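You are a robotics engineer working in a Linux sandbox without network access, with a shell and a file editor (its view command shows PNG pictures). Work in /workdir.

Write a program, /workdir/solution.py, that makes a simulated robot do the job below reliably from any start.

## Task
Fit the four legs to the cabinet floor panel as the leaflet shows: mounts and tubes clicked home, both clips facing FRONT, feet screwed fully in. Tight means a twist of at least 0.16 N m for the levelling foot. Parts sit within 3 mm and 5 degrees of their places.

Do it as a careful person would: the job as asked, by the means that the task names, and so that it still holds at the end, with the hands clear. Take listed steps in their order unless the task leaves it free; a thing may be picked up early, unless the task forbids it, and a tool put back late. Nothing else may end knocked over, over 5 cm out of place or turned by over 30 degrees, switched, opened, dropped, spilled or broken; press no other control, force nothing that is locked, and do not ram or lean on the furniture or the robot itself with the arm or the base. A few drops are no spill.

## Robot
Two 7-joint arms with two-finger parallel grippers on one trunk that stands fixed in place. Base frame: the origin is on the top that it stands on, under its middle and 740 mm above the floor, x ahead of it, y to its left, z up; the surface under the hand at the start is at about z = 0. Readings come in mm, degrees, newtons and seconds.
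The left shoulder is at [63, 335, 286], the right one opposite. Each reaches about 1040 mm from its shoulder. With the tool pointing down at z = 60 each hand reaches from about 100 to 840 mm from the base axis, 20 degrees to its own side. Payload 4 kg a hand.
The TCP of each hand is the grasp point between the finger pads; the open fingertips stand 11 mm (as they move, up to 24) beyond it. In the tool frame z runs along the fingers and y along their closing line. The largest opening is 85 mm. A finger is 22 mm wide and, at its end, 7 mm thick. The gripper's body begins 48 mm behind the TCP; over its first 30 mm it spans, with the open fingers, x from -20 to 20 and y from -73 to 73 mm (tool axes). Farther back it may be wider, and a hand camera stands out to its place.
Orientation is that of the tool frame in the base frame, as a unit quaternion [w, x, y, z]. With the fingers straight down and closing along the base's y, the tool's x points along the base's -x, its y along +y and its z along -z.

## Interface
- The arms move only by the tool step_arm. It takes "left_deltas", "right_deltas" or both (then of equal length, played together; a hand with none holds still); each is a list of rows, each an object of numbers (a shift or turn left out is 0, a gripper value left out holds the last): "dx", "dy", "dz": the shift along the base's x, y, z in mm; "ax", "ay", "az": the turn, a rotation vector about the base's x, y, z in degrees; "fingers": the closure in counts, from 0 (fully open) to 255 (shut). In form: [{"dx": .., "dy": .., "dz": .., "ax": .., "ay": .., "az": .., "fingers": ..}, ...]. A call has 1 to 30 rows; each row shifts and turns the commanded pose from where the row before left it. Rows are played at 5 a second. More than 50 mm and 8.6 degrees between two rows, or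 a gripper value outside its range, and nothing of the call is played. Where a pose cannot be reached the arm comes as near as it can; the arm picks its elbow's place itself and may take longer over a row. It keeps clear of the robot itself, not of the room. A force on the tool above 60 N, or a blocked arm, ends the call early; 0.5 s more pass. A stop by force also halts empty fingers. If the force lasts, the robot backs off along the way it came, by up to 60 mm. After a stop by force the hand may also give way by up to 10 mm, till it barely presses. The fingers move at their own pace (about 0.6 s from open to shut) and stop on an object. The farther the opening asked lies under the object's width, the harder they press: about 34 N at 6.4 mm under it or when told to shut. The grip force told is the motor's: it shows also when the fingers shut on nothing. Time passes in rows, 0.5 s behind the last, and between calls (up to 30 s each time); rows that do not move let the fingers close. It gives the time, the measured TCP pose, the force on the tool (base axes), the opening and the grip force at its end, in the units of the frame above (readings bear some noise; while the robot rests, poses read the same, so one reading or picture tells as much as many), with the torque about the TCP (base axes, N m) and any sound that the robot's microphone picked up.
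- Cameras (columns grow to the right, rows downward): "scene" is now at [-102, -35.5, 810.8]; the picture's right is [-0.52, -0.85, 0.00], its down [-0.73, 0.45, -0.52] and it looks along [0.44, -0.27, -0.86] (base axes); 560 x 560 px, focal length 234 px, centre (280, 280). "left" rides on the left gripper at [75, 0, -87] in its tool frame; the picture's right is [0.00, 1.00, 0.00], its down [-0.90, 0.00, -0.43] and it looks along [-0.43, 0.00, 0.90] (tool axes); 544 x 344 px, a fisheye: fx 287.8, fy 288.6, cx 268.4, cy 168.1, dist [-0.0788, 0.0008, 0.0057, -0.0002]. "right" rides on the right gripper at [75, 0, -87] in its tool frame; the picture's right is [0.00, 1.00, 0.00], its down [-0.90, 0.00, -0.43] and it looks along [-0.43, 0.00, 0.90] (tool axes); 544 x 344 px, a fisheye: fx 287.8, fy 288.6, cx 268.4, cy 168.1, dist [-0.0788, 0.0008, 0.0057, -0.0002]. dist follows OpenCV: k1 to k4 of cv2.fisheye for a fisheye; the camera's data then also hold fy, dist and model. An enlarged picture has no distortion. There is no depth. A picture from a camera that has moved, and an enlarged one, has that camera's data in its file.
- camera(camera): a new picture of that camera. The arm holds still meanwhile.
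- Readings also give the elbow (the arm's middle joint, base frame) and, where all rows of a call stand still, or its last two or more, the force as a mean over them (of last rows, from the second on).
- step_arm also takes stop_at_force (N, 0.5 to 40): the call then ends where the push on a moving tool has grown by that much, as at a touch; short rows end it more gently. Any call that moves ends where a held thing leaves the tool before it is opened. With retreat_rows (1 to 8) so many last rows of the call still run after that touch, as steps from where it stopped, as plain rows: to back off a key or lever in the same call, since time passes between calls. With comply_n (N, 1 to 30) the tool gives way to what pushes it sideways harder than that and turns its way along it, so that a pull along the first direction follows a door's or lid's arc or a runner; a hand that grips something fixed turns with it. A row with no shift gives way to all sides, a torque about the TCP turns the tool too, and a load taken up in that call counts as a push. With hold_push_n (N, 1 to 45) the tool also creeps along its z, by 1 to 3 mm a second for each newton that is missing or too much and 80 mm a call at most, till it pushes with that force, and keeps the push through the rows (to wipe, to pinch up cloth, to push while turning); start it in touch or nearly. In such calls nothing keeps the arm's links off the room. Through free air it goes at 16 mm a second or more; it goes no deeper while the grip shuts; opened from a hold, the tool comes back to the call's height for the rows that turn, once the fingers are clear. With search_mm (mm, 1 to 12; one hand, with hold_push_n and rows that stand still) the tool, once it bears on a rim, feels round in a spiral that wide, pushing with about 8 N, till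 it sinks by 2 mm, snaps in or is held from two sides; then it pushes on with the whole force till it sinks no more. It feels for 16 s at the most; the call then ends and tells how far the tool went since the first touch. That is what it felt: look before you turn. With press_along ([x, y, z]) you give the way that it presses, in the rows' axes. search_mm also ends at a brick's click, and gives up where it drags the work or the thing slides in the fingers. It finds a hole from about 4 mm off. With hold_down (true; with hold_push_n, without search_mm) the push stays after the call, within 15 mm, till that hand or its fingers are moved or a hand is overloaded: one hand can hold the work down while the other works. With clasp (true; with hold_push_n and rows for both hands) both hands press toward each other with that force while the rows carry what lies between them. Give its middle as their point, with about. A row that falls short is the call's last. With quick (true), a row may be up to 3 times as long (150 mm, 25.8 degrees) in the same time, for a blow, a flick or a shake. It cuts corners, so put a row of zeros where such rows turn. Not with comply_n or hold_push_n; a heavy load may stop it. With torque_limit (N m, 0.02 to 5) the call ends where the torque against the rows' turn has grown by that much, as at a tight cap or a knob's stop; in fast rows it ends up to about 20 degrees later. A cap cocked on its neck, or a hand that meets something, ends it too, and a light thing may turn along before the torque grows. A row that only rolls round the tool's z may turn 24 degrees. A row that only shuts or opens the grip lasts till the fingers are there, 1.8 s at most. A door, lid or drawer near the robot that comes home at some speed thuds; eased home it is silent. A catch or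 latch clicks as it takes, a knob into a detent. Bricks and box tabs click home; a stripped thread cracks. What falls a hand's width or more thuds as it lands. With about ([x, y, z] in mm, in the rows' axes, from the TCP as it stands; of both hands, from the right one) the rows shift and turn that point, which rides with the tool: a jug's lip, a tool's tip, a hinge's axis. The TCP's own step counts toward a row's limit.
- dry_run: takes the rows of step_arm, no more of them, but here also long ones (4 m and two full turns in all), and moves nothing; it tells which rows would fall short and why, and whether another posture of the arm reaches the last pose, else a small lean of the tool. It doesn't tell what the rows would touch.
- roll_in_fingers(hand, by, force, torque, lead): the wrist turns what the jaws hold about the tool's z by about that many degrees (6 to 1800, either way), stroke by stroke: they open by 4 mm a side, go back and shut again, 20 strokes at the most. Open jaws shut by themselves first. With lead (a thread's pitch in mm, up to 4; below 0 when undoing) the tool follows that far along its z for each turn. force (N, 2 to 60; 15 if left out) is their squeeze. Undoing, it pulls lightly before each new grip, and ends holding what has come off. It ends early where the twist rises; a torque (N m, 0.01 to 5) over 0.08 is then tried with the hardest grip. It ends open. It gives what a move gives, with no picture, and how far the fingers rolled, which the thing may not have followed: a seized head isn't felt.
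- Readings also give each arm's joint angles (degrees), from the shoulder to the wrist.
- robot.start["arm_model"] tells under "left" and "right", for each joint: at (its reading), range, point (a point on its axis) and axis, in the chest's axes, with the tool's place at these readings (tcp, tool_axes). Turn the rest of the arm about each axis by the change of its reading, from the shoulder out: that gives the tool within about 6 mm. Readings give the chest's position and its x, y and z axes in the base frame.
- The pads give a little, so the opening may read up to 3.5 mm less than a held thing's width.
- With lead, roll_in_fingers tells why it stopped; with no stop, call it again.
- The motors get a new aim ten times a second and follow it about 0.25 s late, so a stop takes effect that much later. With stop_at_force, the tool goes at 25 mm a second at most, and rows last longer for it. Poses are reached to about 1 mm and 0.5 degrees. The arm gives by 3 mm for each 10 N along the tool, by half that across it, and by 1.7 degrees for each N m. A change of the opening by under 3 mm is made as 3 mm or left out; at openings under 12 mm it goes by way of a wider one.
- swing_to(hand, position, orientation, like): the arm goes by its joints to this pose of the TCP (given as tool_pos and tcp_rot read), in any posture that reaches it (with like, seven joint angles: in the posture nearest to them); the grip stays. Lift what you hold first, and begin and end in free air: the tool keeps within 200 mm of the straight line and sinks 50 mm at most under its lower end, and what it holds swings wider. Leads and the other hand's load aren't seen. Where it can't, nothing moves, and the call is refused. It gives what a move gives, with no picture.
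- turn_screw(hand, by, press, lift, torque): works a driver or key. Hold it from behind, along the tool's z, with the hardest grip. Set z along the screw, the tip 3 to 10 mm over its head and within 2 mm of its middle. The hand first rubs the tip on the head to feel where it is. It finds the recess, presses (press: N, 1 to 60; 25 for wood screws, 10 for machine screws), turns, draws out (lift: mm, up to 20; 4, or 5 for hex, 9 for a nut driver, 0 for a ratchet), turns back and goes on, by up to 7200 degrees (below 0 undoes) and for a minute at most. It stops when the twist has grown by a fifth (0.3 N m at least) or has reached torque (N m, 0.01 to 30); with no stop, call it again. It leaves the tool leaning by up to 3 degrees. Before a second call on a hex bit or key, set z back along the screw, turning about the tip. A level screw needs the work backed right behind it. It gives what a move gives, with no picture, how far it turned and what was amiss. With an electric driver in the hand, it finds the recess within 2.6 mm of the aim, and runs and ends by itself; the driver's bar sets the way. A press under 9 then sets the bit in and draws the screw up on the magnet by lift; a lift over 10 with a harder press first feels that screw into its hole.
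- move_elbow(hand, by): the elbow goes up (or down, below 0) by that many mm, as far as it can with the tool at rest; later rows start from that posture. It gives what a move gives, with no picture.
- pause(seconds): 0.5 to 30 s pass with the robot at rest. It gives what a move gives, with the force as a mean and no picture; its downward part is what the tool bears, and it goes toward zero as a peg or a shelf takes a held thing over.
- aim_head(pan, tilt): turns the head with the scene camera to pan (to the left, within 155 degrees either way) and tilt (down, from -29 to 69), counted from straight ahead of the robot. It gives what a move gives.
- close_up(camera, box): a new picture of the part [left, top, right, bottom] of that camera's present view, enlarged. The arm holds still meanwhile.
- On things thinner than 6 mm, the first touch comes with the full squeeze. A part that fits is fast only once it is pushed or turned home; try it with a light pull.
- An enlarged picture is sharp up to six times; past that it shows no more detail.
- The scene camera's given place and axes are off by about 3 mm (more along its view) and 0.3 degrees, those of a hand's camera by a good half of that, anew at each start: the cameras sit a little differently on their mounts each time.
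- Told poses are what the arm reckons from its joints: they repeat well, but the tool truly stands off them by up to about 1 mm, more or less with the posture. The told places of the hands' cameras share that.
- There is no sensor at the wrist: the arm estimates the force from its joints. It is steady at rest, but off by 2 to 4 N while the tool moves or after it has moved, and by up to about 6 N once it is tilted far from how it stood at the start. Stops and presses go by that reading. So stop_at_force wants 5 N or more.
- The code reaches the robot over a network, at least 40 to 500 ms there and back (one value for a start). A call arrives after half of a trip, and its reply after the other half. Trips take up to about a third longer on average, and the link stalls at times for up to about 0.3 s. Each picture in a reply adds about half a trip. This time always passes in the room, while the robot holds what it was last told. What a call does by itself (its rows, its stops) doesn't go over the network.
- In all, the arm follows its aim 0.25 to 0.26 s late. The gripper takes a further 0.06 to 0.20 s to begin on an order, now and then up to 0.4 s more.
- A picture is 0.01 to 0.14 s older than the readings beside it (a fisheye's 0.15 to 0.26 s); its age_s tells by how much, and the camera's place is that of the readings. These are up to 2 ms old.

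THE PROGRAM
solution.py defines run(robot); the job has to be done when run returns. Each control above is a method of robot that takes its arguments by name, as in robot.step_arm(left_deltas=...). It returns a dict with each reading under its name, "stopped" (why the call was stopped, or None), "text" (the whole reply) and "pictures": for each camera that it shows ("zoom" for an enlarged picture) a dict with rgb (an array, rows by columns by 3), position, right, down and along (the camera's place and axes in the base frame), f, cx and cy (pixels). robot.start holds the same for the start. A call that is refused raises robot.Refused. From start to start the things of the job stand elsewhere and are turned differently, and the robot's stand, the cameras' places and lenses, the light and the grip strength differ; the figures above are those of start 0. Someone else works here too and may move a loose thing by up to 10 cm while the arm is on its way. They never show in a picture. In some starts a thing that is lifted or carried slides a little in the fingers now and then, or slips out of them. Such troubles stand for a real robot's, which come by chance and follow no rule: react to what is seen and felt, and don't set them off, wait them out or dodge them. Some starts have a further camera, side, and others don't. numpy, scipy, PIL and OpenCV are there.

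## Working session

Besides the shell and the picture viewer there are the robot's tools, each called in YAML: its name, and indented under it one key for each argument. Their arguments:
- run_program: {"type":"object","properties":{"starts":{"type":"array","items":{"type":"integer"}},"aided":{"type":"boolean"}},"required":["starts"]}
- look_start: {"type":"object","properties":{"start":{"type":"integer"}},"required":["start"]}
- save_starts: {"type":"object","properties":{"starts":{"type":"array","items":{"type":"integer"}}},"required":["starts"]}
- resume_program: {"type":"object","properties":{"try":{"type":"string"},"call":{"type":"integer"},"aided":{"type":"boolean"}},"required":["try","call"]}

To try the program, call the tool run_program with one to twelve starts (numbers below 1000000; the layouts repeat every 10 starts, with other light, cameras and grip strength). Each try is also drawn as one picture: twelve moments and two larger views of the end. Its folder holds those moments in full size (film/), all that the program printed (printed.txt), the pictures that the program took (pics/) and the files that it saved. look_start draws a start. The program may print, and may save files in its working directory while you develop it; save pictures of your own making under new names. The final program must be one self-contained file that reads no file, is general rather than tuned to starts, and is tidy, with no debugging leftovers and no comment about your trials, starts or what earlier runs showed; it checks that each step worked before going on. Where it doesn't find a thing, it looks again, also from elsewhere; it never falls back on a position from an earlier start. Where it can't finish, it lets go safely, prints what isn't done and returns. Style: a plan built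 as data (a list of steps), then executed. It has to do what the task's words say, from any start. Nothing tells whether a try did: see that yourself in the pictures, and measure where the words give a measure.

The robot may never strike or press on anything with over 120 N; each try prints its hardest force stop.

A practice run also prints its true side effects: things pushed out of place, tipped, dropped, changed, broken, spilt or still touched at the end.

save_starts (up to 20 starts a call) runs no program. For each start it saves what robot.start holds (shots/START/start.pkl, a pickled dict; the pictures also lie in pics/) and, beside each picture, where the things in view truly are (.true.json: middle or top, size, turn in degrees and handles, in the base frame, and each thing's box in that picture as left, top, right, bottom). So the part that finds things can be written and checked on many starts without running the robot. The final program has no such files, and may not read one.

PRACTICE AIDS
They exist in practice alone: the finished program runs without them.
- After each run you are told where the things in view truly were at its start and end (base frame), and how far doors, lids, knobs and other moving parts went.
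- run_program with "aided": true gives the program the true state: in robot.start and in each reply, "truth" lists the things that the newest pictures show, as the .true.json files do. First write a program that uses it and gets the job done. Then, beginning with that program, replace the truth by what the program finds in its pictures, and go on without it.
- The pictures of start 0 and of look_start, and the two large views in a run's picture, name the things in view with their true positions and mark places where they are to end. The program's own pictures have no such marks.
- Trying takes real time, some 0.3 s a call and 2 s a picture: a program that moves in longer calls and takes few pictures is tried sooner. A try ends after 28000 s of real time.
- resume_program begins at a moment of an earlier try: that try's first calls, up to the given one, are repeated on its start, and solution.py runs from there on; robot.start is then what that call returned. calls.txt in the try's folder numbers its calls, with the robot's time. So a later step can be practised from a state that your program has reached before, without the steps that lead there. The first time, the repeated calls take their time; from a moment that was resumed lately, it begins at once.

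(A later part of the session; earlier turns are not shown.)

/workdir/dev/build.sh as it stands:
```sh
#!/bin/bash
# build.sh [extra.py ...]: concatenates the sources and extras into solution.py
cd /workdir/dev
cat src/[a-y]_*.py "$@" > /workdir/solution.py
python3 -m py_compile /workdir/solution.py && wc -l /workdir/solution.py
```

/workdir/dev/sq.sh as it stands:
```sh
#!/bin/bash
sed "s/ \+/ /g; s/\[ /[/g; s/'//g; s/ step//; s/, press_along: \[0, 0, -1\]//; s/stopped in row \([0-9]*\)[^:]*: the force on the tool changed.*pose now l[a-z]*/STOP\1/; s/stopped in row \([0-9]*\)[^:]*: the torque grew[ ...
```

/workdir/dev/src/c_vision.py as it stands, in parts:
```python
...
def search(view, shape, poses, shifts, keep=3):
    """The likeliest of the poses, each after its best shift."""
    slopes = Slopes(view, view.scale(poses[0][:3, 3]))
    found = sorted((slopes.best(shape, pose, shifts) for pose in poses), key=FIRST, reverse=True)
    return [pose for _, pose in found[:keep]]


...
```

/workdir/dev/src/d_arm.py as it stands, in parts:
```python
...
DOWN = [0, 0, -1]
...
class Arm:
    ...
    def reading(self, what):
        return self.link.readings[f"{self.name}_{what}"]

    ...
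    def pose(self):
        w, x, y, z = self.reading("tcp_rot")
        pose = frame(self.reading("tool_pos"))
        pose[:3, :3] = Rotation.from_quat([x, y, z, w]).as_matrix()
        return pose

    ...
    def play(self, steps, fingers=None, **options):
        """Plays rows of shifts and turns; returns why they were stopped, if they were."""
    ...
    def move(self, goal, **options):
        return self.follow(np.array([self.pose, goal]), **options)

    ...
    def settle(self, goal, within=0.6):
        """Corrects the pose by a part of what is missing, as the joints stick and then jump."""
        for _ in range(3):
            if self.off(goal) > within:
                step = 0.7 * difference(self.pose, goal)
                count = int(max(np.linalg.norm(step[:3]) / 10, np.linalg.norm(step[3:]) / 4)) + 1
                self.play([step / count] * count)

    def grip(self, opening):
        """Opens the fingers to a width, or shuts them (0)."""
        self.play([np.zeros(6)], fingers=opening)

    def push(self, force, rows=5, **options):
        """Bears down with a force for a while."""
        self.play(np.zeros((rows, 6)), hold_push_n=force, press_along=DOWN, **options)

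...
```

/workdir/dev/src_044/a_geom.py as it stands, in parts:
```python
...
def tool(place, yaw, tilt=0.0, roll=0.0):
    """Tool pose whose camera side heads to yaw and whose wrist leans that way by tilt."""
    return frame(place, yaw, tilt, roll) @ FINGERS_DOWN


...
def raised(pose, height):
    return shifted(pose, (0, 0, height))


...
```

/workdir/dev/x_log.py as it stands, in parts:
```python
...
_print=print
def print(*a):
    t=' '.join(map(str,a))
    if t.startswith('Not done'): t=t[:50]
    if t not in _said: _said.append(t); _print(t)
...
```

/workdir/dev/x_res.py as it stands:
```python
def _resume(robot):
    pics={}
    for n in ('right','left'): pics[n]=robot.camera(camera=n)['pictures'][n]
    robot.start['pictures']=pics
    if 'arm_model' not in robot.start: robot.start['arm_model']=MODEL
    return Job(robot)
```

```bash
cd /workdir/runs; cat 052_start13/log.txt | /workdir/dev/sq.sh 260 | sed 's/ J [-0-9 ]*//; s/clip([-0-9,]*)[-0-9/]*//; s/tube([-0-9,]*)[-0-9/]*//' | cut -c1-200
```

```text
1995.9 #1 l 5 {hold_push: 16.8} [248.5 -332.3 171.9 -74.7 -7.8 -0.1] F [-0.8 2.8 16.2] T [-0.16, 0.06, 0.17] w 24.3 0 ount(246,-324,29)-91/1 foot(247,-326,125)-45/1 
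1997.7 #2 l 5 {hold_push: 25} [248.4 -332.5 171.9 -74.7 -7.9 -0. ] F [-1.6 6.2 24.2] T [-0.06, 0.05, 0.17] w 24.7 1 ount(246,-324,29)-91/1 foot(247,-326,125)-45/1 
1999.4 #3 l 5 {hold_push: 29.4} [248. -332.1 171.3 -74.7 -8.3 0. ] F [-1.4 4.7 29.7] T [0.08, -0.02, 0.12] w 24.7 3 ount(246,-324,29)-91/1 foot(247,-326,125)-45/1 
2001.2 #4 l 5 {hold_push: 33} [247.6 -330.5 171. -74.7 -8.3 0. ] F [-2. 7.3 33.3] T [0.06, -0.02, 0.2] w 25.1 2 ount(247,-324,28)-91/0 foot(247,-324,124)-45/0 
2003.0 #5 l 5 {hold_push: 35.7} [247.7 -330.3 171. -74.7 -8.8 -0. ] F [-1.8 4. 35.6] T [-0.06, -0.03, 0.18] w 25.1 4 ount(247,-324,28)-91/0 foot(247,-324,124)-45/0 
2004.8 #6 l 5 {hold_push: 39} [247.7 -330.2 171. -74.7 -9. -0.1] F [-1.3 4.2 39.1] T [-0.01, -0.03, 0.16] w 25.1 3 ount(247,-324,28)-91/0 foot(247,-325,124)-45/0 
2007.0 #7 l 5 {hold_push: 42} [248.1 -329.7 171.2 -74.7 -9.2 -0.1] F [-1.2 3.5 -0.3] T [-0.61, -0.09, 0.18] w 24.3 0stopped in row 5 (left hand): the arm was blocked (hand on something o  ount(246,-32
2008.9 #8 l 5 {hold_push: 42} [247.9 -330.1 171. -74.7 -10.1 0. ] F [-4.2 13.3 34.5] T [0.06, 0.02, 0.16] w 25.1 4 ount(247,-324,28)-91/0 foot(247,-325,124)-45/0 
2010.2 #9 l 3 {hold_push: 8} [248.1 -329.7 171.1 -74.7 -9.7 0. ] F [-1.6 3.8 12.1] T [-0.32, -0.06, 0.17] w 24.3 0 ount(247,-324,28)-91/0 foot(247,-324,124)-45/0 
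```

```bash
cd /workdir/dev; cat > x_tmp.py <<'E'

def _tt(job,tag):
    _print(tag,job.link.readings['text'][-90:].replace('\n','|') if 'heard' in job.link.readings['text'] else '',[ (t['name'][-4:],t['centre'],t['yaw'],t['tilt']) for t in job.link.readings['truth'] if t['name'][-4:] in('ount','tube','foot') and abs(t['centre'][0]-247)<9 and t['centre'][1]<-300],job.arm.reading('ft_force'))
def _run(robot):
    job=_resume(robot); job.arm=arm=job.arms[1]
    for f in (16.8,29.4,35.7): 
        arm.push(f,comply_n=2); _tt(job,f)
    arm.push(35,15,comply_n=2); _tt(job,f)
    arm.push(8,3); _tt(job,8)
    arm.move(raised(arm.pose,15),mm=6); _tt(job,0)
    robot.pause(seconds=3);arm.move(raised(arm.pose,15),mm=6); _tt(job,0)
    _print([t for t in job.link.readings['truth'] if t['name'][-4:]=='ount'])
E
./build.sh x_model.py x_res.py x_log.py x_tmp.py
```

```text
2026 /workdir/solution.py
```

resume_program:
  try: "runs/050_start13"
  call: 1087
  aided: true

```text
start 13: the program ran to its end; ended at 2012 s after 10 calls; force stops 0; side effects: none; picture: runs/053_start13/film.png
truly, at the start (base frame, mm): toe kick clip middle [368.0, 25.0, 14.0], turned -92.0 degrees; toe kick clip middle [479.0, 79.0, 14.0], turned -83.0 degrees; leg mount middle [260.0, 24.0, 28.0], turned 14.0 degrees; leg tube middle [439.0, -442.0, 55.0], turned -88.0 degrees; levelling foot middle [118.0, -430.0, 22.0], turned 83.0 degrees; leg mount middle [240.0, 102.0, 28.0], turned 14.0 degrees; leg tube middle [359.0, -445.0, 55.0], turned -88.0 degrees; levelling foot middle [571.0, -541.0, 22.0], turned 175.0 degrees; leg mount middle [149.0, -4.0, 28.0], turned 14.0 degrees; leg tube middle [279.0, -448.0, 55.0], turned -88.0 degrees; levelling foot middle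 [99.0, -525.0, 22.0], turned 123.0 degrees; leg mount middle [129.0, 73.0, 28.0], turned 14.0 degrees; leg tube middle [199.0, -450.0, 55.0], turned -88.0 degrees; levelling foot middle [425.0, -565.0, 22.0], turned -26.0 degrees; leaflet middle [604.0, -230.0, 133.0], turned -90.0 degrees; drilled block middle [320.0, -486.0, 15.0], turned -88.0 degrees
truly, at the end (base frame, mm): toe kick clip middle [242.0, -324.0, 63.0], turned -89.0 degrees; toe kick clip middle [241.0, -134.0, 62.0], turned -90.0 degrees; leg mount middle [247.0, -324.0, 29.0], turned -90.0 degrees; leg tube middle [407.0, -134.0, 73.0], turned -93.0 degrees; levelling foot middle [247.0, -324.0, 126.0], turned -44.0 degrees; leg mount middle [406.0, -324.0, 28.0], turned -90.0 degrees; leg tube middle [406.0, -324.0, 73.0], turned -92.0 degrees; levelling foot middle [407.0, -134.0, 119.0], turned -142.0 degrees; leg mount middle [407.0, -134.0, 28.0], turned -91.0 degrees; leg tube middle [246.0, -134.0, 73.0], turned -2.0 degrees; levelling foot middle [246.0, -134.0, 119.0], turned -117.0 degrees; leg mount middle [246.0, -134.0, 28.0], turned 90.0 degrees; leg tube middle [247.0, -324.0, 74.0], turned 0.0 degrees; levelling foot middle [406.0, -324.0, 119.0], turned 3.0 degrees; cabinet floor panel middle [321.0, -229.0, 10.0], turned -90.0 degrees; drilled block middle [320.0, -486.0, 15.0], turned -88.0 degrees
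16.8  [('ount', [246.0, -324.0, 29.0], -91.0, 1), ('foot', [247.0, -326.0, 125.0], -45.0, 1), ('tube', [247.0, -325.0, 74.0], -1.0, 1)] [-0.4, 2.3, 15.9]
29.4  [('ount', [246.0, -324.0, 28.0], -91.0, 0), ('foot', [247.0, -324.0, 124.0], -45.0, 0), ('tube', [247.0, -324.0, 73.0], -1.0, 0)] [-1.5, 5.2, 28.0]
35.7  [('ount', [246.0, -324.0, 28.0], -91.0, 0), ('foot', [246.0, -324.0, 124.0], -45.0, 0), ('tube', [246.0, -324.0, 73.0], -1.0, 0)] [-0.7, 1.1, 34.6]
35.7  [('ount', [246.0, -324.0, 28.0], -91.0, 0), ('foot', [246.0, -324.0, 124.0], -45.0, 0), ('tube', [246.0, -324.0, 73.0], -1.0, 0)] [-0.4, 1.0, 35.6]
8  [('ount', [246.0, -324.0, 29.0], -91.0, 1), ('foot', [246.0, -322.0, 125.0], -45.0, 1), ('tube', [246.0, -323.0, 74.0], -1.0, 1)] [0.2, -0.9, 13.7]
0  [('ount', [246.0, -324.0, 30.0], -90.0, 1), ('foot', [246.0, -322.0, 126.0], -45.0, 1), ('tube', [246.0, -323.0, 75.0], 0.0, 1)] [0.2, 0.7, 0.9]
0  [('ount', [247.0, -324.0, 29.0], -90.0, 0), ('foot', [247.0, -324.0, 126.0], -44.0, 0), ('tube', [247.0, -324.0, 74.0], 0.0, 0)] [-0.2, 2.8, -1.9]
[{'name': 'leg mount', 'centre': [247.0, -324.0, 29.0], 'size': [84.0, 48.0, 40.0], 'yaw': -90.0, 'tilt': 0, 'foot_top_z': [9.0, 49.0]}, {'name': 'leg mount', 'centre': [406.0, -324.0, 28.0], 'size': [84.0, 48.0, 40.0], 'yaw': -90.0, 'tilt': 0, 'foot_top_z': [8.0, 48.0]}, {'name': 'leg mount', 'centre': [407.0, -134.0, 28.0], 'size': [84.0, 48.0, 40.0], 'yaw': -91.0, 'tilt': 0, 'foot_top_z': [8.0, 48.0]}, {'name': 'leg mount', 'centre': [246.0, -134.0, 28.0], 'size': [84.0, 48.0, 40.0], 'yaw': 90.0, 'tilt': 0, 'foot_top_z': [8.0, 48.0]}]
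sim 2012 real 13 calls 7
```

```bash
cd /workdir/dev; cat > x_tmp.py <<'E'

def _tt(job,tag):
    _print(tag,job.link.latches,*[ '%s %d %d %d y%d t%d|'%(t['name'][-4:],*t['centre'],t['yaw'],t['tilt']) for t in job.link.readings['truth'] if t['name'][-4:] in('ount','foot') and abs(t['centre'][0]-247)<9 and t['centre'][1]<-300],job.arm.reading('ft_force'),job.arm.reading('torque'))
def _run(robot):
    job=_resume(robot); job.arm=arm=job.arms[1]
    for f in (16.8,29.4,35.7): 
        arm.push(f,comply_n=2); _tt(job,f)
    for az in (1,1,1,1,-1,-1,-1,-1,-1,-1):
        if job.link.latches>0: return
        arm.play([[0,0,0,0,0,az]]+[[0]*6]*2,hold_push_n=35,press_along=DOWN); _tt(job,az)
    for dx,dy in ((1,0),(1,0),(-2,0),(-1,0),(-1,0),(2,1),(0,1),(0,-3),(0,-1),(0,2)):
        if job.link.latches>0: return
        arm.play([[dx,dy,0,0,0,0]]+[[0]*6]*2,hold_push_n=35,press_along=DOWN); _tt(job,(dx,dy))
E
./build.sh x_model.py x_res.py x_log.py x_tmp.py
```

```text
2027 /workdir/solution.py
```

resume_program:
  try: "runs/050_start13"
  call: 1087
  aided: true

```text
start 13: the program ran to its end; ended at 2027 s after 25 calls; force stops 0; side effects: cl foot is still touched; picture: runs/054_start13/film.png
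truly, at the start (base frame, mm): toe kick clip middle [368.0, 25.0, 14.0], turned -92.0 degrees; toe kick clip middle [479.0, 79.0, 14.0], turned -83.0 degrees; leg mount middle [260.0, 24.0, 28.0], turned 14.0 degrees; leg tube middle [439.0, -442.0, 55.0], turned -88.0 degrees; levelling foot middle [118.0, -430.0, 22.0], turned 83.0 degrees; leg mount middle [240.0, 102.0, 28.0], turned 14.0 degrees; leg tube middle [359.0, -445.0, 55.0], turned -88.0 degrees; levelling foot middle [571.0, -541.0, 22.0], turned 175.0 degrees; leg mount middle [149.0, -4.0, 28.0], turned 14.0 degrees; leg tube middle [279.0, -448.0, 55.0], turned -88.0 degrees; levelling foot middle [99.0, -525.0, 22.0], turned 123.0 degrees; leg mount middle [129.0, 73.0, 28.0], turned 14.0 degrees; leg tube middle [199.0, -450.0, 55.0], turned -88.0 degrees; levelling foot middle [425.0, -565.0, 22.0], turned -26.0 degrees; leaflet middle [604.0, -230.0, 133.0], turned -90.0 degrees; drilled block middle [320.0, -486.0, 15.0], turned -88.0 degrees
truly, at the end (base frame, mm): toe kick clip middle [241.0, -324.0, 62.0], turned -90.0 degrees; toe kick clip middle [241.0, -134.0, 62.0], turned -90.0 degrees; leg mount middle [247.0, -324.0, 28.0], turned -91.0 degrees; leg tube middle [407.0, -134.0, 73.0], turned -93.0 degrees; levelling foot middle [247.0, -324.0, 124.0], turned -47.0 degrees; leg mount middle [406.0, -324.0, 28.0], turned -90.0 degrees; leg tube middle [406.0, -324.0, 73.0], turned -92.0 degrees; levelling foot middle [407.0, -134.0, 119.0], turned -142.0 degrees; leg mount middle [407.0, -134.0, 28.0], turned -91.0 degrees; leg tube middle [247.0, -134.0, 73.0], turned -2.0 degrees; levelling foot middle [246.0, -134.0, 119.0], turned -117.0 degrees; leg mount middle [247.0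, -134.0, 28.0], turned 90.0 degrees; leg tube middle [247.0, -324.0, 73.0], turned 1.0 degrees; levelling foot middle [406.0, -324.0, 119.0], turned 3.0 degrees; cabinet floor panel middle [321.0, -229.0, 10.0], turned -90.0 degrees; drilled block middle [320.0, -486.0, 15.0], turned -88.0 degrees
16.8 0 ount 246 -324 29 y-91 t1| foot 247 -326 125 y-45 t1| [-0.8, 2.7, 16.1] [-0.22, 0.08, 0.28]
29.4 0 ount 246 -324 28 y-91 t0| foot 247 -324 124 y-45 t0| [-1.7, 5.9, 28.2] [0.06, 0.07, 0.31]
35.7 0 ount 246 -324 28 y-91 t0| foot 247 -324 124 y-45 t0| [-0.5, 1.6, 34.1] [0.06, -0.05, 0.33]
1 0 ount 246 -324 28 y-91 t0| foot 246 -324 124 y-44 t0| [0.4, 0.4, 35.0] [0.2, 0.0, 0.17]
1 0 ount 246 -324 28 y-91 t0| foot 246 -324 124 y-43 t0| [-0.3, 1.2, 34.9] [-0.06, -0.05, 0.13]
1 0 ount 246 -324 28 y-91 t0| foot 247 -324 124 y-42 t0| [-1.3, 2.1, 35.5] [0.01, -0.23, 0.21]
1 0 ount 246 -324 28 y-91 t0| foot 246 -324 124 y-42 t0| [-0.4, 0.6, 34.3] [0.01, -0.15, 0.14]
-1 0 ount 246 -324 28 y-91 t0| foot 247 -324 124 y-42 t0| [-0.7, 0.8, 34.9] [0.03, -0.22, 0.36]
-1 0 ount 246 -324 28 y-91 t0| foot 247 -324 124 y-43 t0| [-0.8, 0.9, 34.4] [0.01, -0.11, 0.23]
-1 0 ount 246 -324 28 y-91 t0| foot 246 -324 124 y-44 t0| [-0.3, 1.0, 35.5] [-0.04, -0.06, 0.18]
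-1 0 ount 247 -324 28 y-91 t0| foot 247 -324 124 y-45 t0| [-1.1, 1.8, 35.0] [0.11, -0.05, 0.18]
-1 0 ount 247 -324 28 y-91 t0| foot 247 -324 124 y-46 t0| [-0.8, 2.2, 35.0] [0.13, -0.05, 0.25]
-1 0 ount 247 -324 28 y-91 t0| foot 247 -324 124 y-47 t0| [-1.3, 0.8, 34.9] [0.23, -0.07, 0.36]
(1, 0) 0 ount 247 -324 28 y-91 t0| foot 247 -324 124 y-47 t0| [-1.1, 0.8, 34.8] [0.24, -0.07, 0.34]
(1, 0) 0 ount 247 -324 28 y-91 t0| foot 247 -324 124 y-47 t0| [-2.2, 0.9, 35.0] [0.19, 0.01, 0.37]
(-2, 0) 0 ount 247 -324 28 y-91 t0| foot 246 -324 124 y-47 t0| [-0.6, -0.2, 34.8] [0.15, -0.13, 0.4]
(-1, 0) 0 ount 247 -324 28 y-91 t0| foot 246 -324 124 y-47 t0| [-0.3, 0.9, 35.0] [0.24, -0.16, 0.36]
(-1, 0) 0 ount 247 -324 28 y-91 t0| foot 246 -324 124 y-47 t0| [0.4, 0.2, 34.8] [0.22, -0.28, 0.35]
(2, 1) 0 ount 247 -324 28 y-91 t0| foot 247 -324 124 y-47 t0| [-1.3, -1.2, 35.3] [0.16, -0.19, 0.34]
(0, 1) 0 ount 247 -324 28 y-91 t0| foot 247 -324 124 y-47 t0| [-1.8, -2.4, 34.6] [0.16, -0.2, 0.35]
(0, -3) 0 ount 247 -324 28 y-91 t0| foot 247 -324 124 y-47 t0| [-1.1, 2.7, 36.1] [0.31, -0.09, 0.25]
(0, -1) 0 ount 247 -324 28 y-91 t0| foot 247 -324 124 y-47 t0| [-2.5, 4.7, 35.4] [0.31, -0.12, 0.25]
(0, 2) 0 ount 247 -324 28 y-91 t0| foot 247 -324 124 y-47 t0| [-1.8, 1.9, 34.9] [0.23, -0.16, 0.26]
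sim 2027 real 32 calls 23
```

```bash
cd /workdir/runs; grep -B2 "heard" 045_*/log.txt | /workdir/dev/sq.sh 260 | sed 's/ J [-0-9 ]*//; s/clip([-0-9,]*)[-0-9/]*//' | cut -c1-220; python3 - <<'E'
import glob,re,collections
c=collections.Counter()
for f in glob.glob('/workdir/runs/050*/log.txt'):
    step=''
    for l in open(f):
        if '=====' in l: step=l
        if 'heard: snap' in l and 'click' in step:
            m=re.search(r"hold_push': ([\d.]+)",l); F=re.search(r'F \[([^\]]*)\]',l)[1].split()
            c[('mount' if 'mount' in step else 'tube', m and m[1])]+=1
print(sorted(c.items(),key=str))
E
grep -n "^MOUNT\|^TUBE\|push" /workdir/dev/src/b_models.py | cut -c1-200
```

```text
[(('mount', '16.8'), 2), (('mount', '29.4'), 38), (('tube', '21.0'), 39), (('tube', '25.5'), 1)]
236:    entry: how far it slides in; push: the force that clicks it home; yaw: its turn on the panel.
242:        self.top, self.push, self.yaw, self.step, self.paleness = shape.corners[:, 2].max(), 0, 0.0, 360, 0.21
274:MOUNT = Kind("mount", 4, mount_shape(), stands=(19,), step=7.5, floors=(0.68, 0.72),
277:             seat=0, entry=11, push=42, yaw=90.0)
278:TUBE = Kind("tube", 4, tube_shape(), far_shape=tube_shape(False), standing=tube_shape(False, 0.3),
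281:            grips=[Grip((0, 0, 68), 16.5, 34, 56), Grip((0, 0, 42), 0, 34, 56)], seat=9, entry=20, push=30)
```

```bash
cd /workdir/runs; ls 045*; cat 045_*/printed.txt | head; tail -n 32 045_*/log.txt | /workdir/dev/sq.sh 260 | sed 's/ J [-0-9 ]*//; s/clip([-0-9,]*)[-0-9/]*//' | cut -c1-200
```

```text
calls.txt
film
film.png
log.txt
pics
printed.txt
solution.py
sim 1443 real 47 calls 40 
1370.1 #9 r 7 [245.6 -134.9 186.5 0. -0.2 -0.1] F [1.3 -2.2 -0.6] T [0.26, 0.13, 0.02] w 25.2 0stopped in row 3 (right hand): the held thing left the tool; the comma  tube(247,-134,73)0/0 foot(247,-13
1374.8 #10 r 20 [60.1 -629.7 330.2 -90. -0.2 0.1] F [3.3 -1.6 2. ] T [0.37, 0.53, -0.01] w 25.2 0
1378.3 #11 swin r 0 {hand: right} [59.8 -629.9 330.1 -90. -0.2 0. ] F [1.3 -1.8 1.5] T [0.31, 0.32, 0.2] w 25.2 0
1379.5 #12 l 1 [271.9 541.4 329.5 45. -0.3 0. ] F [1. -1.9 0.2] T [0.34, -0.23, -0.05] w 25.2 0
1386.1 #13 l 30 [247.6 -330.9 162.2 -74.9 -7.4 0. ] F [0.3 -1.1 0.4] T [0.46, -0.22, -0.18] w 25.2 0 ount(247,-324,28)-90/0 tube(247,-324,73)0/0
1389.2 #14 l 16 {stop_at_f: 6} [248. -331. 143.1 -74.9 -6.7 -0.1] F [0.8 0. 1.8] T [0.14, -0.3, 0.15] w 25.2 0stopped in row 13 (left hand): the force on the tool changed by as muc  ount(247,-324,28)-
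1390.8 #15 l 5 {hold_push: 16.8} [248.1 -331.6 142.5 -74.9 -7. 0.1] F [0.3 4.9 16. ] T [0.37, -0.25, 0.13] w 25.6 1 ount(247,-324,28)-90/0 tube(247,-324,73)0/0
1392.9 #16 l 5 {hold_push: 29.4} [244.2 -333.2 142.2 -75.2 -7.3 -0.3] F [-5.2 8.9 28.9] T [0.47, 0.04, 0.18] w 23.2 2 ount(247,-324,28)-90/0 tube(247,-324,73)0/0
1394.5 #17 l 5 {hold_push: 35.7} [244. -333.2 142.1 -75.2 -7.5 -0.3] F [-5.5 10.6 35.5] T [0.53, 0.04, 0.23] w 23.2 4 ount(247,-324,28)-90/0 tube(247,-324,73)0/0
1396.1 #18 l 5 {hold_push: 42.0} [244.1 -333.3 142. -75.2 -7.5 -0.3] F [-7.1 14.5 41.8] T [0.66, 0.08, 0.24] w 24.0 6 ount(247,-324,28)-90/0 tube(247,-324,73)0/0
1397.3 #19 l 3 {hold_push: 8} [244.5 -333.3 142.3 -75.2 -7.1 -0.4] F [-2.8 2.3 13.5] T [0.23, 0.03, 0.2] w 22.0 0 ount(247,-324,28)-90/0 tube(247,-324,73)0/0
1398.5 #20 l 7 [248.4 -330.6 157.1 -74.9 -6.8 -0. ] F [0.6 -1.2 0.2] T [0.04, -0.29, -0.13] w 24.8 0stopped in row 4 (left hand): the held thing left the tool; the comman  ount(247,-324,28)-90/0 tube(
1401.2 #21 l 10 [405.7 -133.8 183.4 -135.1 -0. 0.1] F [1.2 -1.1 -0.1] T [0.09, -0.08, 0.09] w 24.8 0tube(406,-134,73)-91/0 foot(406,-134,119)-136/0 ount(406,-134,28)-90/0
1402.8 #22 move l 0 {hand: left, by: 20.13} [405.7 -133.8 183.4 -135. 0.1 0. ] F [1.1 -1.6 0.6] T [0.25, -0.06, -0.15] w 24.8 0tube(406,-134,73)-91/0 foot(406,-134,119)-136/0 ount(406,-134,28)-90/0
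1406.0 #23 l 16 {stop_at_f: 6} [405.8 -134.4 164.7 -135. 0.1 0. ] F [-0.2 -1.1 1.6] T [0.27, -0.26, 0.02] w 24.8 0stopped in row 13 (left hand): the force on the tool changed by as muc tube(406,-134,7
1407.6 #24 l 5 {hold_push: 16.8} [406.1 -134.7 164.6 -135.1 0. 0.3] F [-1.9 1.3 17.5] T [0.49, -0.07, 0.07] w 25.2 2tube(406,-134,73)-91/0 foot(406,-134,119)-136/0 ount(406,-134,28)-90/0
1409.7 #25 l 5 {hold_push: 29.4} [406.5 -134.7 164.6 -135.1 -0.1 0.1] F [-4.1 4.4 28.5] T [0.59, -0.06, 0.01] w 22.8 8tube(407,-134,73)-91/0 foot(407,-135,118)-136/0 ount(407,-134,28)-90/0
1411.3 #26 l 5 {hold_push: 35.7} [406.6 -134.8 164.6 -135.1 -0. 0.1] F [-5.6 6.5 36.4] T [0.71, 0.01, 0.01] w 22.8 8tube(407,-135,73)-91/0 foot(407,-135,118)-136/0 ount(407,-134,28)-90/0
1412.9 #27 l 5 {hold_push: 42.0} [406.6 -135. 164.5 -135.1 -0. 0.1] F [-6.9 8.4 42.6] T [0.76, 0.05, 0.02] w 22.8 8tube(407,-135,73)-91/0 foot(407,-135,118)-136/0 ount(407,-134,28)-90/0
1414.1 #28 l 3 {hold_push: 8} [406.7 -134.9 164.8 -135. -0. 0.1] F [-0.6 -1.2 10.8] T [0.34, -0.22, 0.0] w 21.6 4tube(407,-135,73)-91/0 foot(407,-135,118)-136/0 ount(407,-135,28)-90/0
1414.9 #29 l 7 [405.8 -134.3 170.5 -135. -0.1 -0. ] F [0.5 -1.6 -0.4] T [0.1, -0.17, -0.15] w 24.8 0stopped in row 2 (left hand): the held thing left the tool; the comman tube(407,-135,73)-91/0 foot(4
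1420.7 #30 l 26 [271.2 542.2 330.2 45.1 -0.2 -0.1] F [-0.2 -2.6 1.8] T [0.47, -0.26, -0.18] w 24.8 0
1422.9 #31 swin l 0 {hand: left} [271.1 542.2 330.5 45. -0.2 -0.1] F [0.1 -2.1 1.3] T [0.28, -0.27, -0.1] w 24.8 0
1427.3 #32 r 19 [406.2 -323.5 184.1 44.8 0.3 -0. ] F [1.6 -1.2 0. ] T [0.16, 0.11, -0.05] w 25.2 0ount(407,-324,29)-90/0 tube(407,-324,74)-92/0 foot(407,-324,120)3/0
1430.2 #33 r 17 {stop_at_f: 6} [406.3 -324.3 165.8 45.2 0.1 0. ] F [2.4 0. 2.1] T [-0.01, 0.47, 0.03] w 25.2 0stopped in row 11 (right hand): the force on the tool changed by as mu ount(407,-324,29)-9
1431.8 #34 r 5 {hold_push: 16.8} [407. -323.6 165.4 45.2 0.1 -0.1] F [0.6 -0.5 16.9] T [-0.14, 0.72, 0.03] w 25.2 0ount(407,-324,29)-90/0 tube(407,-324,74)-92/0 foot(407,-324,119)3/0
1433.3 #35 r 5 {hold_push: 29.4} [406.8 -323.8 164.5 45.4 -0.4 -0. ] F [-3.2 -0.2 29.3] T [0.16, 0.72, 0.03] w 22.8 7ount(407,-324,28)-90/0 tube(407,-324,73)-92/0 foot(407,-324,118)3/0
1434.9 #36 r 5 {hold_push: 35.7} [406.8 -323.8 164.4 45.4 -0.3 -0.1] F [-4.2 -0.8 35.8] T [0.21, 0.77, 0.02] w 22.8 8ount(407,-324,28)-90/0 tube(407,-324,73)-92/0 foot(407,-324,118)3/0
1436.5 #37 r 5 {hold_push: 42.0} [406.8 -323.8 164.4 45.4 -0.3 -0.1] F [-5.4 -0.9 40.4] T [0.19, 0.79, 0.04] w 22.8 8ount(407,-324,28)-90/0 tube(407,-324,73)-92/0 foot(407,-324,118)3/0
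1437.7 #38 r 3 {hold_push: 8} [406.9 -324. 164.7 45.3 -0.4 -0. ] F [1.9 -1.4 7.8] T [0.07, 0.39, 0.04] w 21.6 2ount(407,-324,28)-90/0 tube(407,-324,73)-92/0 foot(407,-324,118)3/0
1438.7 #39 r 7 [406.4 -323.8 173.5 45.3 -0.2 0.2] F [2.1 -1.6 -0.8] T [0.23, 0.33, -0.01] w 24.8 0stopped in row 2 (right hand): the held thing left the tool; the comma ount(407,-324,28)-90/0 tube(407
1443.2 #40 r 20 [59.9 -629.7 330.6 -89.8 -0. 0. ] F [3.9 0.5 -1.9] T [-0.19, 0.62, -0.08] w 24.8 0
```

```bash
cd /workdir/runs; cat > /workdir/dev/t61.py <<'E'
import glob,re,collections,sys
out=collections.defaultdict(list)
for f in sorted(glob.glob('/workdir/runs/0[1-5]*/log.txt')):
    L=[l for l in open(f) if re.search(r'#\d+',l)]
    for i,l in enumerate(L):
        if 'heard: pop' in l or re.search('heard: snap, pop',l):
            st=[]
            for j in range(i,min(i+60,len(L))):
                m=re.search(r'ount\(-?\d+,-?\d+,(\d+)\)',L[j]); t=re.search(r'tube\(-?\d+,-?\d+,(\d+)\)',L[j])
                if m and t: st.append((int(m[1]),int(t[1])))
                if j>i and 'heard: snap' in L[j]: break
            else: j=None
            mx=(max(s[0] for s in st),max(s[1] for s in st)) if st else None
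            p=j and re.search(r"hold_push': ([\d.]+)",L[j])
            out[(mx,'none' if j is None else 'soon' if j-i<3 else 'later',p and p[1])].append(f[14:25]+re.search(r'#\d+',l)[0])
for k,v in sorted(out.items(),key=str): print(k,len(v),v[:3])
E
python3 /workdir/dev/t61.py
```

```text
((28, 73), 'later', '21.0') 13 ['037_start0/#492', '037_start0/#589', '037_start1/#656']
((28, 73), 'later', '25.5') 9 ['037_start0/#367', '037_start1/#1193', '038_start1/#918']
((28, 73), 'later', None) 2 ['016_start14#384', '038_start6/#399']
((28, 73), 'none', None) 5 ['031_start21#490', '031_start21#654', '031_start29#489']
((28, 73), 'soon', '20') 4 ['037_start0/#544', '037_start0/#554', '037_start0/#629']
((28, 73), 'soon', '8') 1 ['050_start19#786']
((28, 73), 'soon', None) 23 ['016_start14#428', '016_start14#432', '016_start16#256']
((28, 74), 'later', '21.0') 5 ['037_start1/#394', '037_start1/#975', '037_start1/#1066']
((28, 74), 'later', '25.5') 6 ['037_start0/#409', '037_start1/#313', '038_start6/#847']
((28, 74), 'none', None) 1 ['031_start21#341']
((28, 74), 'soon', '21.0') 1 ['043_start19#271']
((28, 74), 'soon', None) 1 ['034_start26#12']
((29, 74), 'later', '21.0') 1 ['044_start24#252']
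((29, 74), 'later', '25.5') 1 ['038_start1/#906']
((29, 74), 'none', None) 5 ['016_start10#276', '020_start10#25', '031_start29#207']
((29, 75), 'later', '21.0') 9 ['037_start0/#658', '037_start1/#446', '037_start1/#592']
((29, 75), 'later', '25.5') 4 ['037_start0/#452', '037_start1/#1157', '038_start1/#336']
((30, 75), 'later', '21.0') 90 ['034_start26#52', '034_start26#115', '034_start26#179']
((30, 75), 'later', '25.5') 105 ['034_start26#80', '034_start26#211', '034_start26#235']
((30, 75), 'none', None) 10 ['016_start11#319', '016_start11#361', '016_start13#246']
((31, 76), 'none', None) 5 ['015_start8/#462', '016_start12#308', '024_start10#10']
((32, 77), 'later', None) 1 ['023_start10#43']
((33, 78), 'none', None) 1 ['019_start10#16']
((35, 80), 'none', None) 1 ['017_start10#18']
((37, 82), 'none', None) 1 ['021_start10#10']
(None, 'soon', None) 1 ['022_start10#3']
```

```bash
cd /workdir/dev; cat > x_tmp.py <<'E'

def _tt(job,tag):
    _print(tag,job.link.latches,*[ '%s %d %d %d y%d t%d|'%(t['name'][-4:],*t['centre'],t['yaw'],t['tilt']) for t in job.link.readings['truth'] if t['name'][-4:] in('ount','tube') and abs(t['centre'][0]-247)<9 and t['centre'][1]<-300],job.arm.pose[:3,3],job.arm.reading('ft_force'))
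def _run(robot):
    job=_resume(robot); job.arm=arm=job.arms[1]
    arm.move(raised(arm.pose,20),mm=6); arm.grip(68)
    g=tool((246,-323.8,154.5),0); arm.move(raised(g,35)); arm.move(g,mm=5); arm.settle(g); arm.grip(0); _tt(job,'grip')
    for lift in (0,2,3,4,5,7):
        if lift:
            arm.push(2,3)
            arm.play([[0,0,lift/3,0,0,0]]*3+[[0]*6]); _tt(job,'lift %d'%lift)
        for f in (16.8,25,33): 
            arm.push(f)
            if job.link.latches>0: _tt(job,f); return
        _tt(job,f)
E
./build.sh x_model.py x_res.py x_log.py x_tmp.py
```

```text
2029 /workdir/solution.py
```

resume_program:
  try: "runs/050_start13"
  call: 1087
  aided: true

```text
start 13: the program ran to its end; ended at 2055 s after 37 calls; force stops 0; side effects: cl foot is still touched; picture: runs/055_start13/film.png
truly, at the start (base frame, mm): toe kick clip middle [368.0, 25.0, 14.0], turned -92.0 degrees; toe kick clip middle [479.0, 79.0, 14.0], turned -83.0 degrees; leg mount middle [260.0, 24.0, 28.0], turned 14.0 degrees; leg tube middle [439.0, -442.0, 55.0], turned -88.0 degrees; levelling foot middle [118.0, -430.0, 22.0], turned 83.0 degrees; leg mount middle [240.0, 102.0, 28.0], turned 14.0 degrees; leg tube middle [359.0, -445.0, 55.0], turned -88.0 degrees; levelling foot middle [571.0, -541.0, 22.0], turned 175.0 degrees; leg mount middle [149.0, -4.0, 28.0], turned 14.0 degrees; leg tube middle [279.0, -448.0, 55.0], turned -88.0 degrees; levelling foot middle [99.0, -525.0, 22.0], turned 123.0 degrees; leg mount middle [129.0, 73.0, 28.0], turned 14.0 degrees; leg tube middle [199.0, -450.0, 55.0], turned -88.0 degrees; levelling foot middle [425.0, -565.0, 22.0], turned -26.0 degrees; leaflet middle [604.0, -230.0, 133.0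], turned -90.0 degrees; drilled block middle [320.0, -486.0, 15.0], turned -88.0 degrees
truly, at the end (base frame, mm): toe kick clip middle [241.0, -325.0, 62.0], turned -90.0 degrees; toe kick clip middle [241.0, -135.0, 62.0], turned -90.0 degrees; leg mount middle [247.0, -325.0, 28.0], turned -91.0 degrees; leg tube middle [406.0, -134.0, 73.0], turned -93.0 degrees; levelling foot middle [247.0, -325.0, 124.0], turned -45.0 degrees; leg mount middle [407.0, -325.0, 28.0], turned -90.0 degrees; leg tube middle [407.0, -325.0, 73.0], turned -92.0 degrees; levelling foot middle [406.0, -134.0, 119.0], turned -142.0 degrees; leg mount middle [406.0, -134.0, 28.0], turned -91.0 degrees; leg tube middle [246.0, -135.0, 73.0], turned -2.0 degrees; levelling foot middle [246.0, -135.0, 119.0], turned -117.0 degrees; leg mount middle [246.0, -135.0, 28.0], turned 90.0 degrees; leg tube middle [247.0, -325.0, 73.0], turned 0.0 degrees; levelling foot middle [407.0, -325.0, 119.0], turned 3.0 degrees; cabinet floor panel middle [321.0, -230.0, 10.0], turned -90.0 degrees; drilled block middle [320.0, -486.0, 15.0], turned -88.0 degrees
grip 0 ount 246 -324 29 y-91 t0| tube 246 -324 74 y-1 t0| [ 245.8 -324.   154.2] [-0.4, 0.3, -0.7]
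33 0 ount 247 -324 28 y-91 t0| tube 247 -324 73 y-1 t0| [ 246.3 -324.5  152.7] [-3.1, 11.5, 33.1]
lift 2 0 ount 247 -324 28 y-91 t0| tube 247 -324 73 y-1 t0| [ 246.3 -324.4  152.8] [-0.7, 1.8, 3.3]
33 0 ount 247 -325 28 y-91 t0| tube 247 -325 73 y-1 t0| [ 246.4 -324.7  152.7] [-3.5, 11.4, 33.2]
lift 3 0 ount 247 -325 28 y-91 t0| tube 247 -325 73 y-1 t0| [ 246.5 -324.6  152.8] [-0.4, 1.4, 2.0]
33 0 ount 247 -325 28 y-91 t0| tube 247 -325 73 y-1 t0| [ 246.4 -324.9  152.7] [-2.2, 9.8, 32.9]
lift 4 0 ount 247 -325 28 y-91 t0| tube 247 -325 73 y-1 t0| [ 246.4 -324.8  152.8] [-0.4, 0.5, 1.1]
33 0 ount 247 -325 28 y-91 t0| tube 247 -325 73 y-1 t0| [ 246.4 -324.8  152.7] [-2.2, 9.3, 33.2]
lift 5 0 ount 246 -325 28 y-91 t0| tube 247 -324 73 y0 t0| [ 246.2 -324.1  153.2] [-0.1, -0.5, -1.3]
33 0 ount 246 -325 28 y-91 t0| tube 247 -325 73 y0 t0| [ 246.4 -324.8  152.7] [-3.2, 11.5, 33.7]
lift 7 0 ount 246 -325 30 y-91 t0| tube 246 -325 75 y0 t0| [ 245.8 -324.2  154.5] [0.2, 0.5, -2.3]
33 0 ount 247 -325 28 y-91 t0| tube 247 -325 73 y0 t0| [ 246.1 -325.1  152.8] [-1.7, 7.9, 32.1]
sim 2055 real 51 calls 35
```

```bash
cd /workdir/runs; f(){ /workdir/dev/sq.sh 260 | sed 's/ J [-0-9 ]*//; s/clip([-0-9,]*)[-0-9/]*//; s/ T \[[^]]*\]//' | cut -c1-190; }; awk '/#49 /,/#64 /' 034_start26/log.txt | f; echo; awk '/#250 /,/#290 /' 044_start24/log.txt | grep -E "heard|hold_push|=====" | f;  echo; awk '/#904 /,/#920 /' 038_start1/log.txt | grep -E "heard|hold_push|=====" | f
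```

```text
 602.7 #49 paus r 0 {seconds: 0.5} [456.2 -83.8 159.9 -0.1 -0.1 -0.1] F [-0.8 -3.7 1.9] w 51.2ount(455,-84,28)-90/0 tube(455,-84,73)-90/0 foot(455,-84,131)-29/0
 603.8 #50 r 1 [456.2 -83.8 159.9 -0.1 -0.1 -0.1] F [-0.7 -3.6 1.9] w 51.2ount(455,-84,28)-90/0 tube(455,-84,73)-90/0 foot(455,-84,131)-29/0
 605.1 #51 paus r 0 {seconds: 0.5} [456.2 -83.8 159.9 -0.1 -0.1 -0.1] F [-0.8 -3.6 1.9] w 51.2ount(455,-84,28)-90/0 tube(455,-84,73)-90/0 foot(455,-84,131)-29/0
 606.2 #52 r 1 [456.8 -81.8 161.1 -0.1 -0.1 -0.5] F [-1. -2.6 4. ] w 51.2heard: pop ount(456,-83,29)-90/1 tube(456,-83,75)-90/1 foot(456,-82,132)-29/1
 607.5 #53 paus r 0 {seconds: 0.5} [456.8 -81.9 161.1 -0.1 -0.1 -0.3] F [-1.1 -2.6 3.9] w 51.2ount(456,-83,29)-90/1 tube(456,-83,75)-90/1 foot(456,-82,132)-29/1
 608.5 #54 r 1 [456.7 -83.3 160.8 -0. -0.2 0.1] F [-1. -0.3 4.5] w 51.2ount(456,-84,29)-90/0 tube(456,-83,74)-90/0 foot(456,-83,132)-28/0
 610.0 #55 r 3 {hold_push: 2} [456.4 -83.7 160.9 -0. -0.1 0.1] F [-1. 0.5 1.3] w 51.2ount(456,-84,29)-90/0 tube(456,-84,74)-90/0 foot(456,-84,132)-28/0
 611.5 #56 r 1 [456.4 -83.6 160.9 -0. -0.1 0.1] F [-1.2 0.6 1.2] w 68.7ount(456,-84,29)-90/0 tube(456,-84,74)-90/0 foot(456,-84,132)-28/0
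 613.1 #57 r 4 [456. -84.4 199.2 -0. -0.1 0.1] F [-1.4 1.4 -0.4] w 68.7ount(456,-84,29)-90/0 tube(456,-84,74)-90/0 foot(456,-84,132)-28/0
 614.5 #58 r 1 [455.1 -83.9 199.1 -0. -0.1 0.1] F [-1.2 1.2 0.4] w 56.8ount(456,-84,29)-90/0 tube(456,-84,74)-90/0 foot(456,-84,132)-28/0
 619.0 #59 r 18 [420.6 -20.4 191.1 120.2 35.5 0.1] F [-2.4 1.6 1. ] w 56.8
 620.9 #60 move r 0 {hand: right, by: 24.14} [419.6 -20.9 191.6 120. 35.4 0. ] F [-1.5 1.7 1.2] w 56.8
 626.3 #61 r 20 {stop_at_f: 8} [452.7 -75.9 100.3 120. 34.9 0.2] F [-1.3 1.5 1.7] w 56.8ount(456,-84,29)-90/0 tube(456,-84,74)-90/0 foot(456,-84,132)-28/0
 627.4 #62 r 1 [451.7 -76. 100.2 120.1 34.9 0.1] F [-1.2 1.3 1.6] w 56.8ount(456,-84,29)-90/0 tube(456,-84,74)-90/0 foot(456,-84,132)-28/0
 628.5 #63 r 1 [450.9 -75.7 101.4 119.9 35.2 -0.3] F [-0.9 0.5 0.5] w 56.8ount(456,-84,29)-90/0 tube(456,-84,74)-90/0 foot(456,-84,132)-28/0
 629.9 #64 r 1 [451. -75.5 101.5 119.9 35.4 -0.3] F [-1.1 0.8 0.6] w 33.6ount(456,-84,30)-90/1 tube(457,-85,75)-90/1 foot(457,-86,132)-29/1

 534.7 #252 l 27 {stop_at_f: 15} [196.8 -287.5 122.9 1.5 -0.5 0.1] F [-0.1 -0.7 1.6] w 42.4 37stopped in row 14 (left hand): the force on the tool changed by as muc heard: pop  ount(196,-28
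 537.3 ===== slide the front left clip on call 253
 551.3 ===== slide the front left clip on call 260
 583.9 #276 l 5 {hold_push: 12.0} [198.3 -286.2 103.4 15.9 4.9 0.2] F [-1. 6. 13.1] w 33.6 37 ount(196,-286,29)90/0 tube(196,-287,74)-89/0
 585.6 #277 l 5 {hold_push: 21.0} [198.4 -285.6 101.2 15.8 5. -0. ] F [-0.6 10.6 21.6] w 33.6 37heard: snap  ount(196,-286,28)90/0 tube(196,-286,73)-89/0
 587.0 #278 l 3 {hold_push: 8} [198.3 -285.6 101.2 15.8 5. -0. ] F [0.4 5.2 8.5] w 33.6 37 ount(196,-286,28)90/0 tube(196,-286,73)-89/0
 591.9 ===== slide the front right clip on call 280
 621.6 #290 r 29 [280.5 -447.3 249.5 -7.9 21.9 0.3] F [0.5 0.1 1.7] w 49.9 0heard: thud 

1548.0 #906 r 8 {hold_push: 8} [293.6 -274.5 160.8 120. 0.3 0.1] F [-2.1 -0.9 7. ] w 50.8heard: pop ount(294,-275,28)-89/0 tube(294,-275,73)0/0 foot(294,-275,129)171/0
1566.3 #915 r 5 {hold_push: 12.0} [305. -275.3 102.6 -0. 35.2 -0.1] F [-0.2 -1.1 12. ] w 33.9ount(294,-275,29)-90/1 tube(293,-275,74)0/1 foot(292,-275,130)172/1
1567.9 #916 r 5 {hold_push: 21.0} [304.8 -275.1 102.1 0.1 35.2 0. ] F [-0.1 -0.3 20.1] w 33.9ount(294,-275,29)-90/1 tube(293,-275,74)0/1 foot(292,-275,129)172/1
1569.5 #917 r 5 {hold_push: 25.5} [305.8 -275.4 101.5 0.1 35.6 0. ] F [1.9 0.6 24.8] w 33.9heard: snap ount(294,-275,28)-90/0 tube(294,-275,73)0/0 foot(294,-275,129)172/0
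1570.7 #918 r 3 {hold_push: 2} [304.6 -275.5 101.7 0.1 34.9 0. ] F [0.4 0.8 4.2] w 33.9heard: pop ount(293,-275,28)-90/1 tube(293,-275,73)0/1 foot(292,-275,129)172/1
```

```bash
cd /workdir/dev; grep -n -A32 "def relatch" src_044/f_job.py; sed -n 195,295p src/b_models.py; grep -c "heard: snap" /workdir/runs/04[5-9]*/log.txt
```

```text
485:    def relatch(self, site):
486-        """Clicks a leg home again if it has been heard to unlatch."""
487-        if self.link.latches >= self.world.latches:
488-            return
489-        kind, grip = (TUBE, SIDE_GRIP) if TUBE in site.kinds else (MOUNT, MOUNT.grip)
490-        jaws, tilts, grasps = grip.choices(np.arange(-70, 71, 5))
491-        ways = (site.home(kind) @ grasps)[:, None] @ frame(np.outer([-110, -70, -35, 0], UP))
492-        obstacles = self.world.obstacles(None if kind is TUBE else site)
493-        arm, index = self.cheapest("the unlatched leg cannot be reached", lambda arm: (
494-            cost(arm, ways, grip.opening, obstacles, 2).max(1) + abs(tilts) / 10))
495-        self.travel(ways[index, 0], grip.opening)
496-        if not arm.move(ways[index, -1], mm=6, stop_at_force=8):
497-            arm.settle(ways[index, -1])
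498-            arm.grip(0)
499-            if abs(arm.width - grip.width) < 3:
500-                arm.press(kind.push, self.world.latches)
501-                self.link.latches = self.world.latches  # what gives no click under the whole force is home
502-            arm.grip(grip.opening)
503-        arm.move(ways[index, 0], mm=12)
504-        if self.link.latches < self.world.latches:
505-            raise Trouble("the leg is not latched")
506-
507-    def face_clip(self, site):
508-        """Sees how a seated clip faces, and turns it to FRONT if it is off."""
509-        home = site.home(CLIP)
510-        views = list(self.lookouts(apply(home, (-25, 0, CLIP.top)), 200, home[:3, 3] + grid(35, 35) + 15 * UP))
511-        for view in views:
512-            view.blockers += [(part.kind.shape, part.pose) for part in self.world.parts() if part.kind is not CLIP]
513-        guesses = home @ frame(yaw=np.arange(-180, 180, 10))
514-        pose, score, _ = refit(views, CLIP.shape, guesses, [1, 1, 1, 0.01, 0.01, 5], home) if views else (home, 0, 0)
515-        if score < 0.3:
516-            raise Trouble("the clip could not be made out")
517-        turns = np.linspace(wrap(yaw_of(pose) - yaw_of(home)), 0, 24)

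def tip_reach(width):
    """How far the fingertips stand beyond the TCP."""
    return np.sqrt(57.15 ** 2 - (width / 2 - 5.2) ** 2) - 32.3


class Grip:
    """A way to pinch a part, given in the part's frame.

    centre: the middle of the pinch; depth: how far under it the fingertips may reach;
    width, opening: the fingers on the part and round it; jaws: the ways that the hand may face.
    """

    def __init__(self, centre, depth, width, opening, jaws=range(0, 360, 15)):
        self.centre, self.depth, self.width, self.opening = np.array(centre, float), depth, width, opening
        self.jaws = np.array(jaws)

    def narrow(self):
        """The same with little room between fingers and part, for tight places."""
        return Grip(self.centre, self.depth, self.width, self.width + 10, self.jaws)

    def grasp(self, jaw, tilt):
        """The tool's pose in the part's frame."""
        lean = np.radians(np.minimum(np.abs(tilt), 40))
        overlap = np.clip((self.depth - 11 * np.sin(lean)) / np.cos(lean), 6.5, np.where(np.abs(tilt) > 40, 8, 20))
        return tool(self.centre, jaw, tilt) @ frame(np.multiply.outer(overlap - tip_reach(self.width), UP))

    def choices(self, tilts):
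        """All jaws with each of the tilts: the jaws, the tilts and the grasps."""
        jaws, tilts = (values.ravel() for values in np.meshgrid(self.jaws, tilts))
        return jaws, tilts, self.grasp(jaws, tilts)


class Kind:
    """A sort of part.

    far_shape, standing, fallen: its looks from afar, from over its place, and when it may lie in any way;
    stands: heights at which it is laid out; step: the turn between the yaws that a search tries;
    lies: pitch and roll of each way that it can rest; floors: least scores of a scan and of a fit;
    footprint: half sizes, rounding and underside; turns: those about z that leave it as it was;
    grips: the first fits it, all may turn it over; seat: its origin over the panel's top;
    entry: how far it slides in; push: the force that clicks it home; yaw: its turn on the panel.
    """

    def __init__(self, name, count, shape, **traits):
        self.name, self.count = name, count
        self.shape = self.far_shape = self.standing = self.fallen = shape
        self.top, self.push, self.yaw, self.step, self.paleness = shape.corners[:, 2].max(), 0, 0.0, 360, 0.21
        self.__dict__.update(traits)
        self.grip = self.grips[0]

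    def laid(self, turns):
        """The turns as poses that touch the level z = 0, with the part's middle over the origin."""
        places = -apply(turns, self.shape.middle)
        places[:, 2] = -apply(turns, self.shape.corners)[..., 2].min(1)
        return frame(places) @ turns

    def tumbles(self, step=10):
        """For each way in which it can lie on a level face, its poses at all yaws."""
        return [self.laid(frame(yaw=np.arange(0, 360, step), pitch=pitch, roll=roll)) for pitch, roll in self.lies]

    def turnings(self):
        """Poses in all ways, some 20 degrees apart, as it may lean on something."""
        tips = np.degrees(np.arccos(np.linspace(-0.99, 0.99, 100)))
        spins = frame(yaw=np.arange(0, 360 / len(self.turns), 22.5))
        return self.laid((frame(yaw=137.5 * np.arange(100), pitch=tips)[:, None] @ spins).reshape(-1, 4, 4))

    def unlike(self, pose, other):
        """The least turn that makes the part at one pose look as at another."""
        return np.linalg.norm(difference(pose @ frame(yaw=np.array(self.turns)), other)[:, 3:], axis=1).min()

    def blindness(self, jaw, tilt):
        """How badly the hand's camera sees the part's turn, or how ill the part sits, in a grasp."""
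        jaw = np.radians(jaw)
        if self is TUBE:
            return np.maximum(-tilt, 0) / 2 + abs(np.cos(2 * jaw))
        return {MOUNT: abs(np.cos(jaw)), CLIP: 8 * abs(np.sin(jaw)), FOOT: np.maximum(tilt - 38, 0) / 2}[self]


MOUNT = Kind("mount", 4, mount_shape(), stands=(19,), step=7.5, floors=(0.68, 0.72),
             lies=((0, 0), (0, 30), (0, 97), (131, 0), (180, 0)), footprint=(33, 15, 9, -11), turns=(0, 180),
             grips=[Grip((0, 0, 19), 12, 41.5, 62), Grip((0, 0, 2), 0, 47.6, 68, (0, 180))],
             seat=0, entry=11, push=42, yaw=90.0)
TUBE = Kind("tube", 4, tube_shape(), far_shape=tube_shape(False), standing=tube_shape(False, 0.3),
            fallen=tube_shape(shoulder=True), stands=(10,), floors=(0.66, 0.42),
            lies=((0, 0), (90, 0), (180, 0)), footprint=(0, 0, 17, 0), turns=(0, 90, 180, 270),
            grips=[Grip((0, 0, 68), 16.5, 34, 56), Grip((0, 0, 42), 0, 34, 56)], seat=9, entry=20, push=30)
CLIP = Kind("clip", 2, clip_shape(), far_shape=clip_shape(False), stands=(0,), step=12, floors=(0.58, 0.55),
            lies=((0, 0), (-90, 0), (90, 0), (166, 0), (0, 90), (0, -90), (0, 35), (0, -35)),
            footprint=(12, 6, 16, 0), turns=(0,), seat=29, entry=70, yaw=0.7, paleness=0.12,
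            grips=[Grip((0, 0, 15), 9, 42, 54, (0, 15, -15, 180, 165, -165)),
                   Grip((-4.7, 0, 10), 0, 46, 62, (90, 270))])
FOOT = Kind("foot", 4, foot_shape(), far_shape=foot_shape(0.25), standing=foot_shape(0.25),
            stands=(0, 8), floors=(0.78, 0.8), lies=((0, 0), (65, 0), (80, 0), (180, 0)), footprint=(0, 0, 26, 30),
            turns=range(0, 360, 15), grips=[Grip((0, 0, 38), 7.5, 51.5, 68), Grip((0, 0, 9), 0, 21, 45)],
            seat=89, entry=10)
KINDS = (MOUNT, FOOT, CLIP, TUBE)
HOLE_PAIR, LEAFLET = holes_shape([(0, -32), (0, 32)]), leaflet_shape()
THREAD_PITCH, THREAD_LENGTH = 4.0, 12.0
THREAD_TURN = THREAD_LENGTH / THREAD_PITCH * 360

/workdir/runs/045_start23/log.txt:0
/workdir/runs/046_start24/log.txt:0
/workdir/runs/047_start20/log.txt:0
/workdir/runs/048_start20/log.txt:1
/workdir/runs/049_start20/log.txt:4
```

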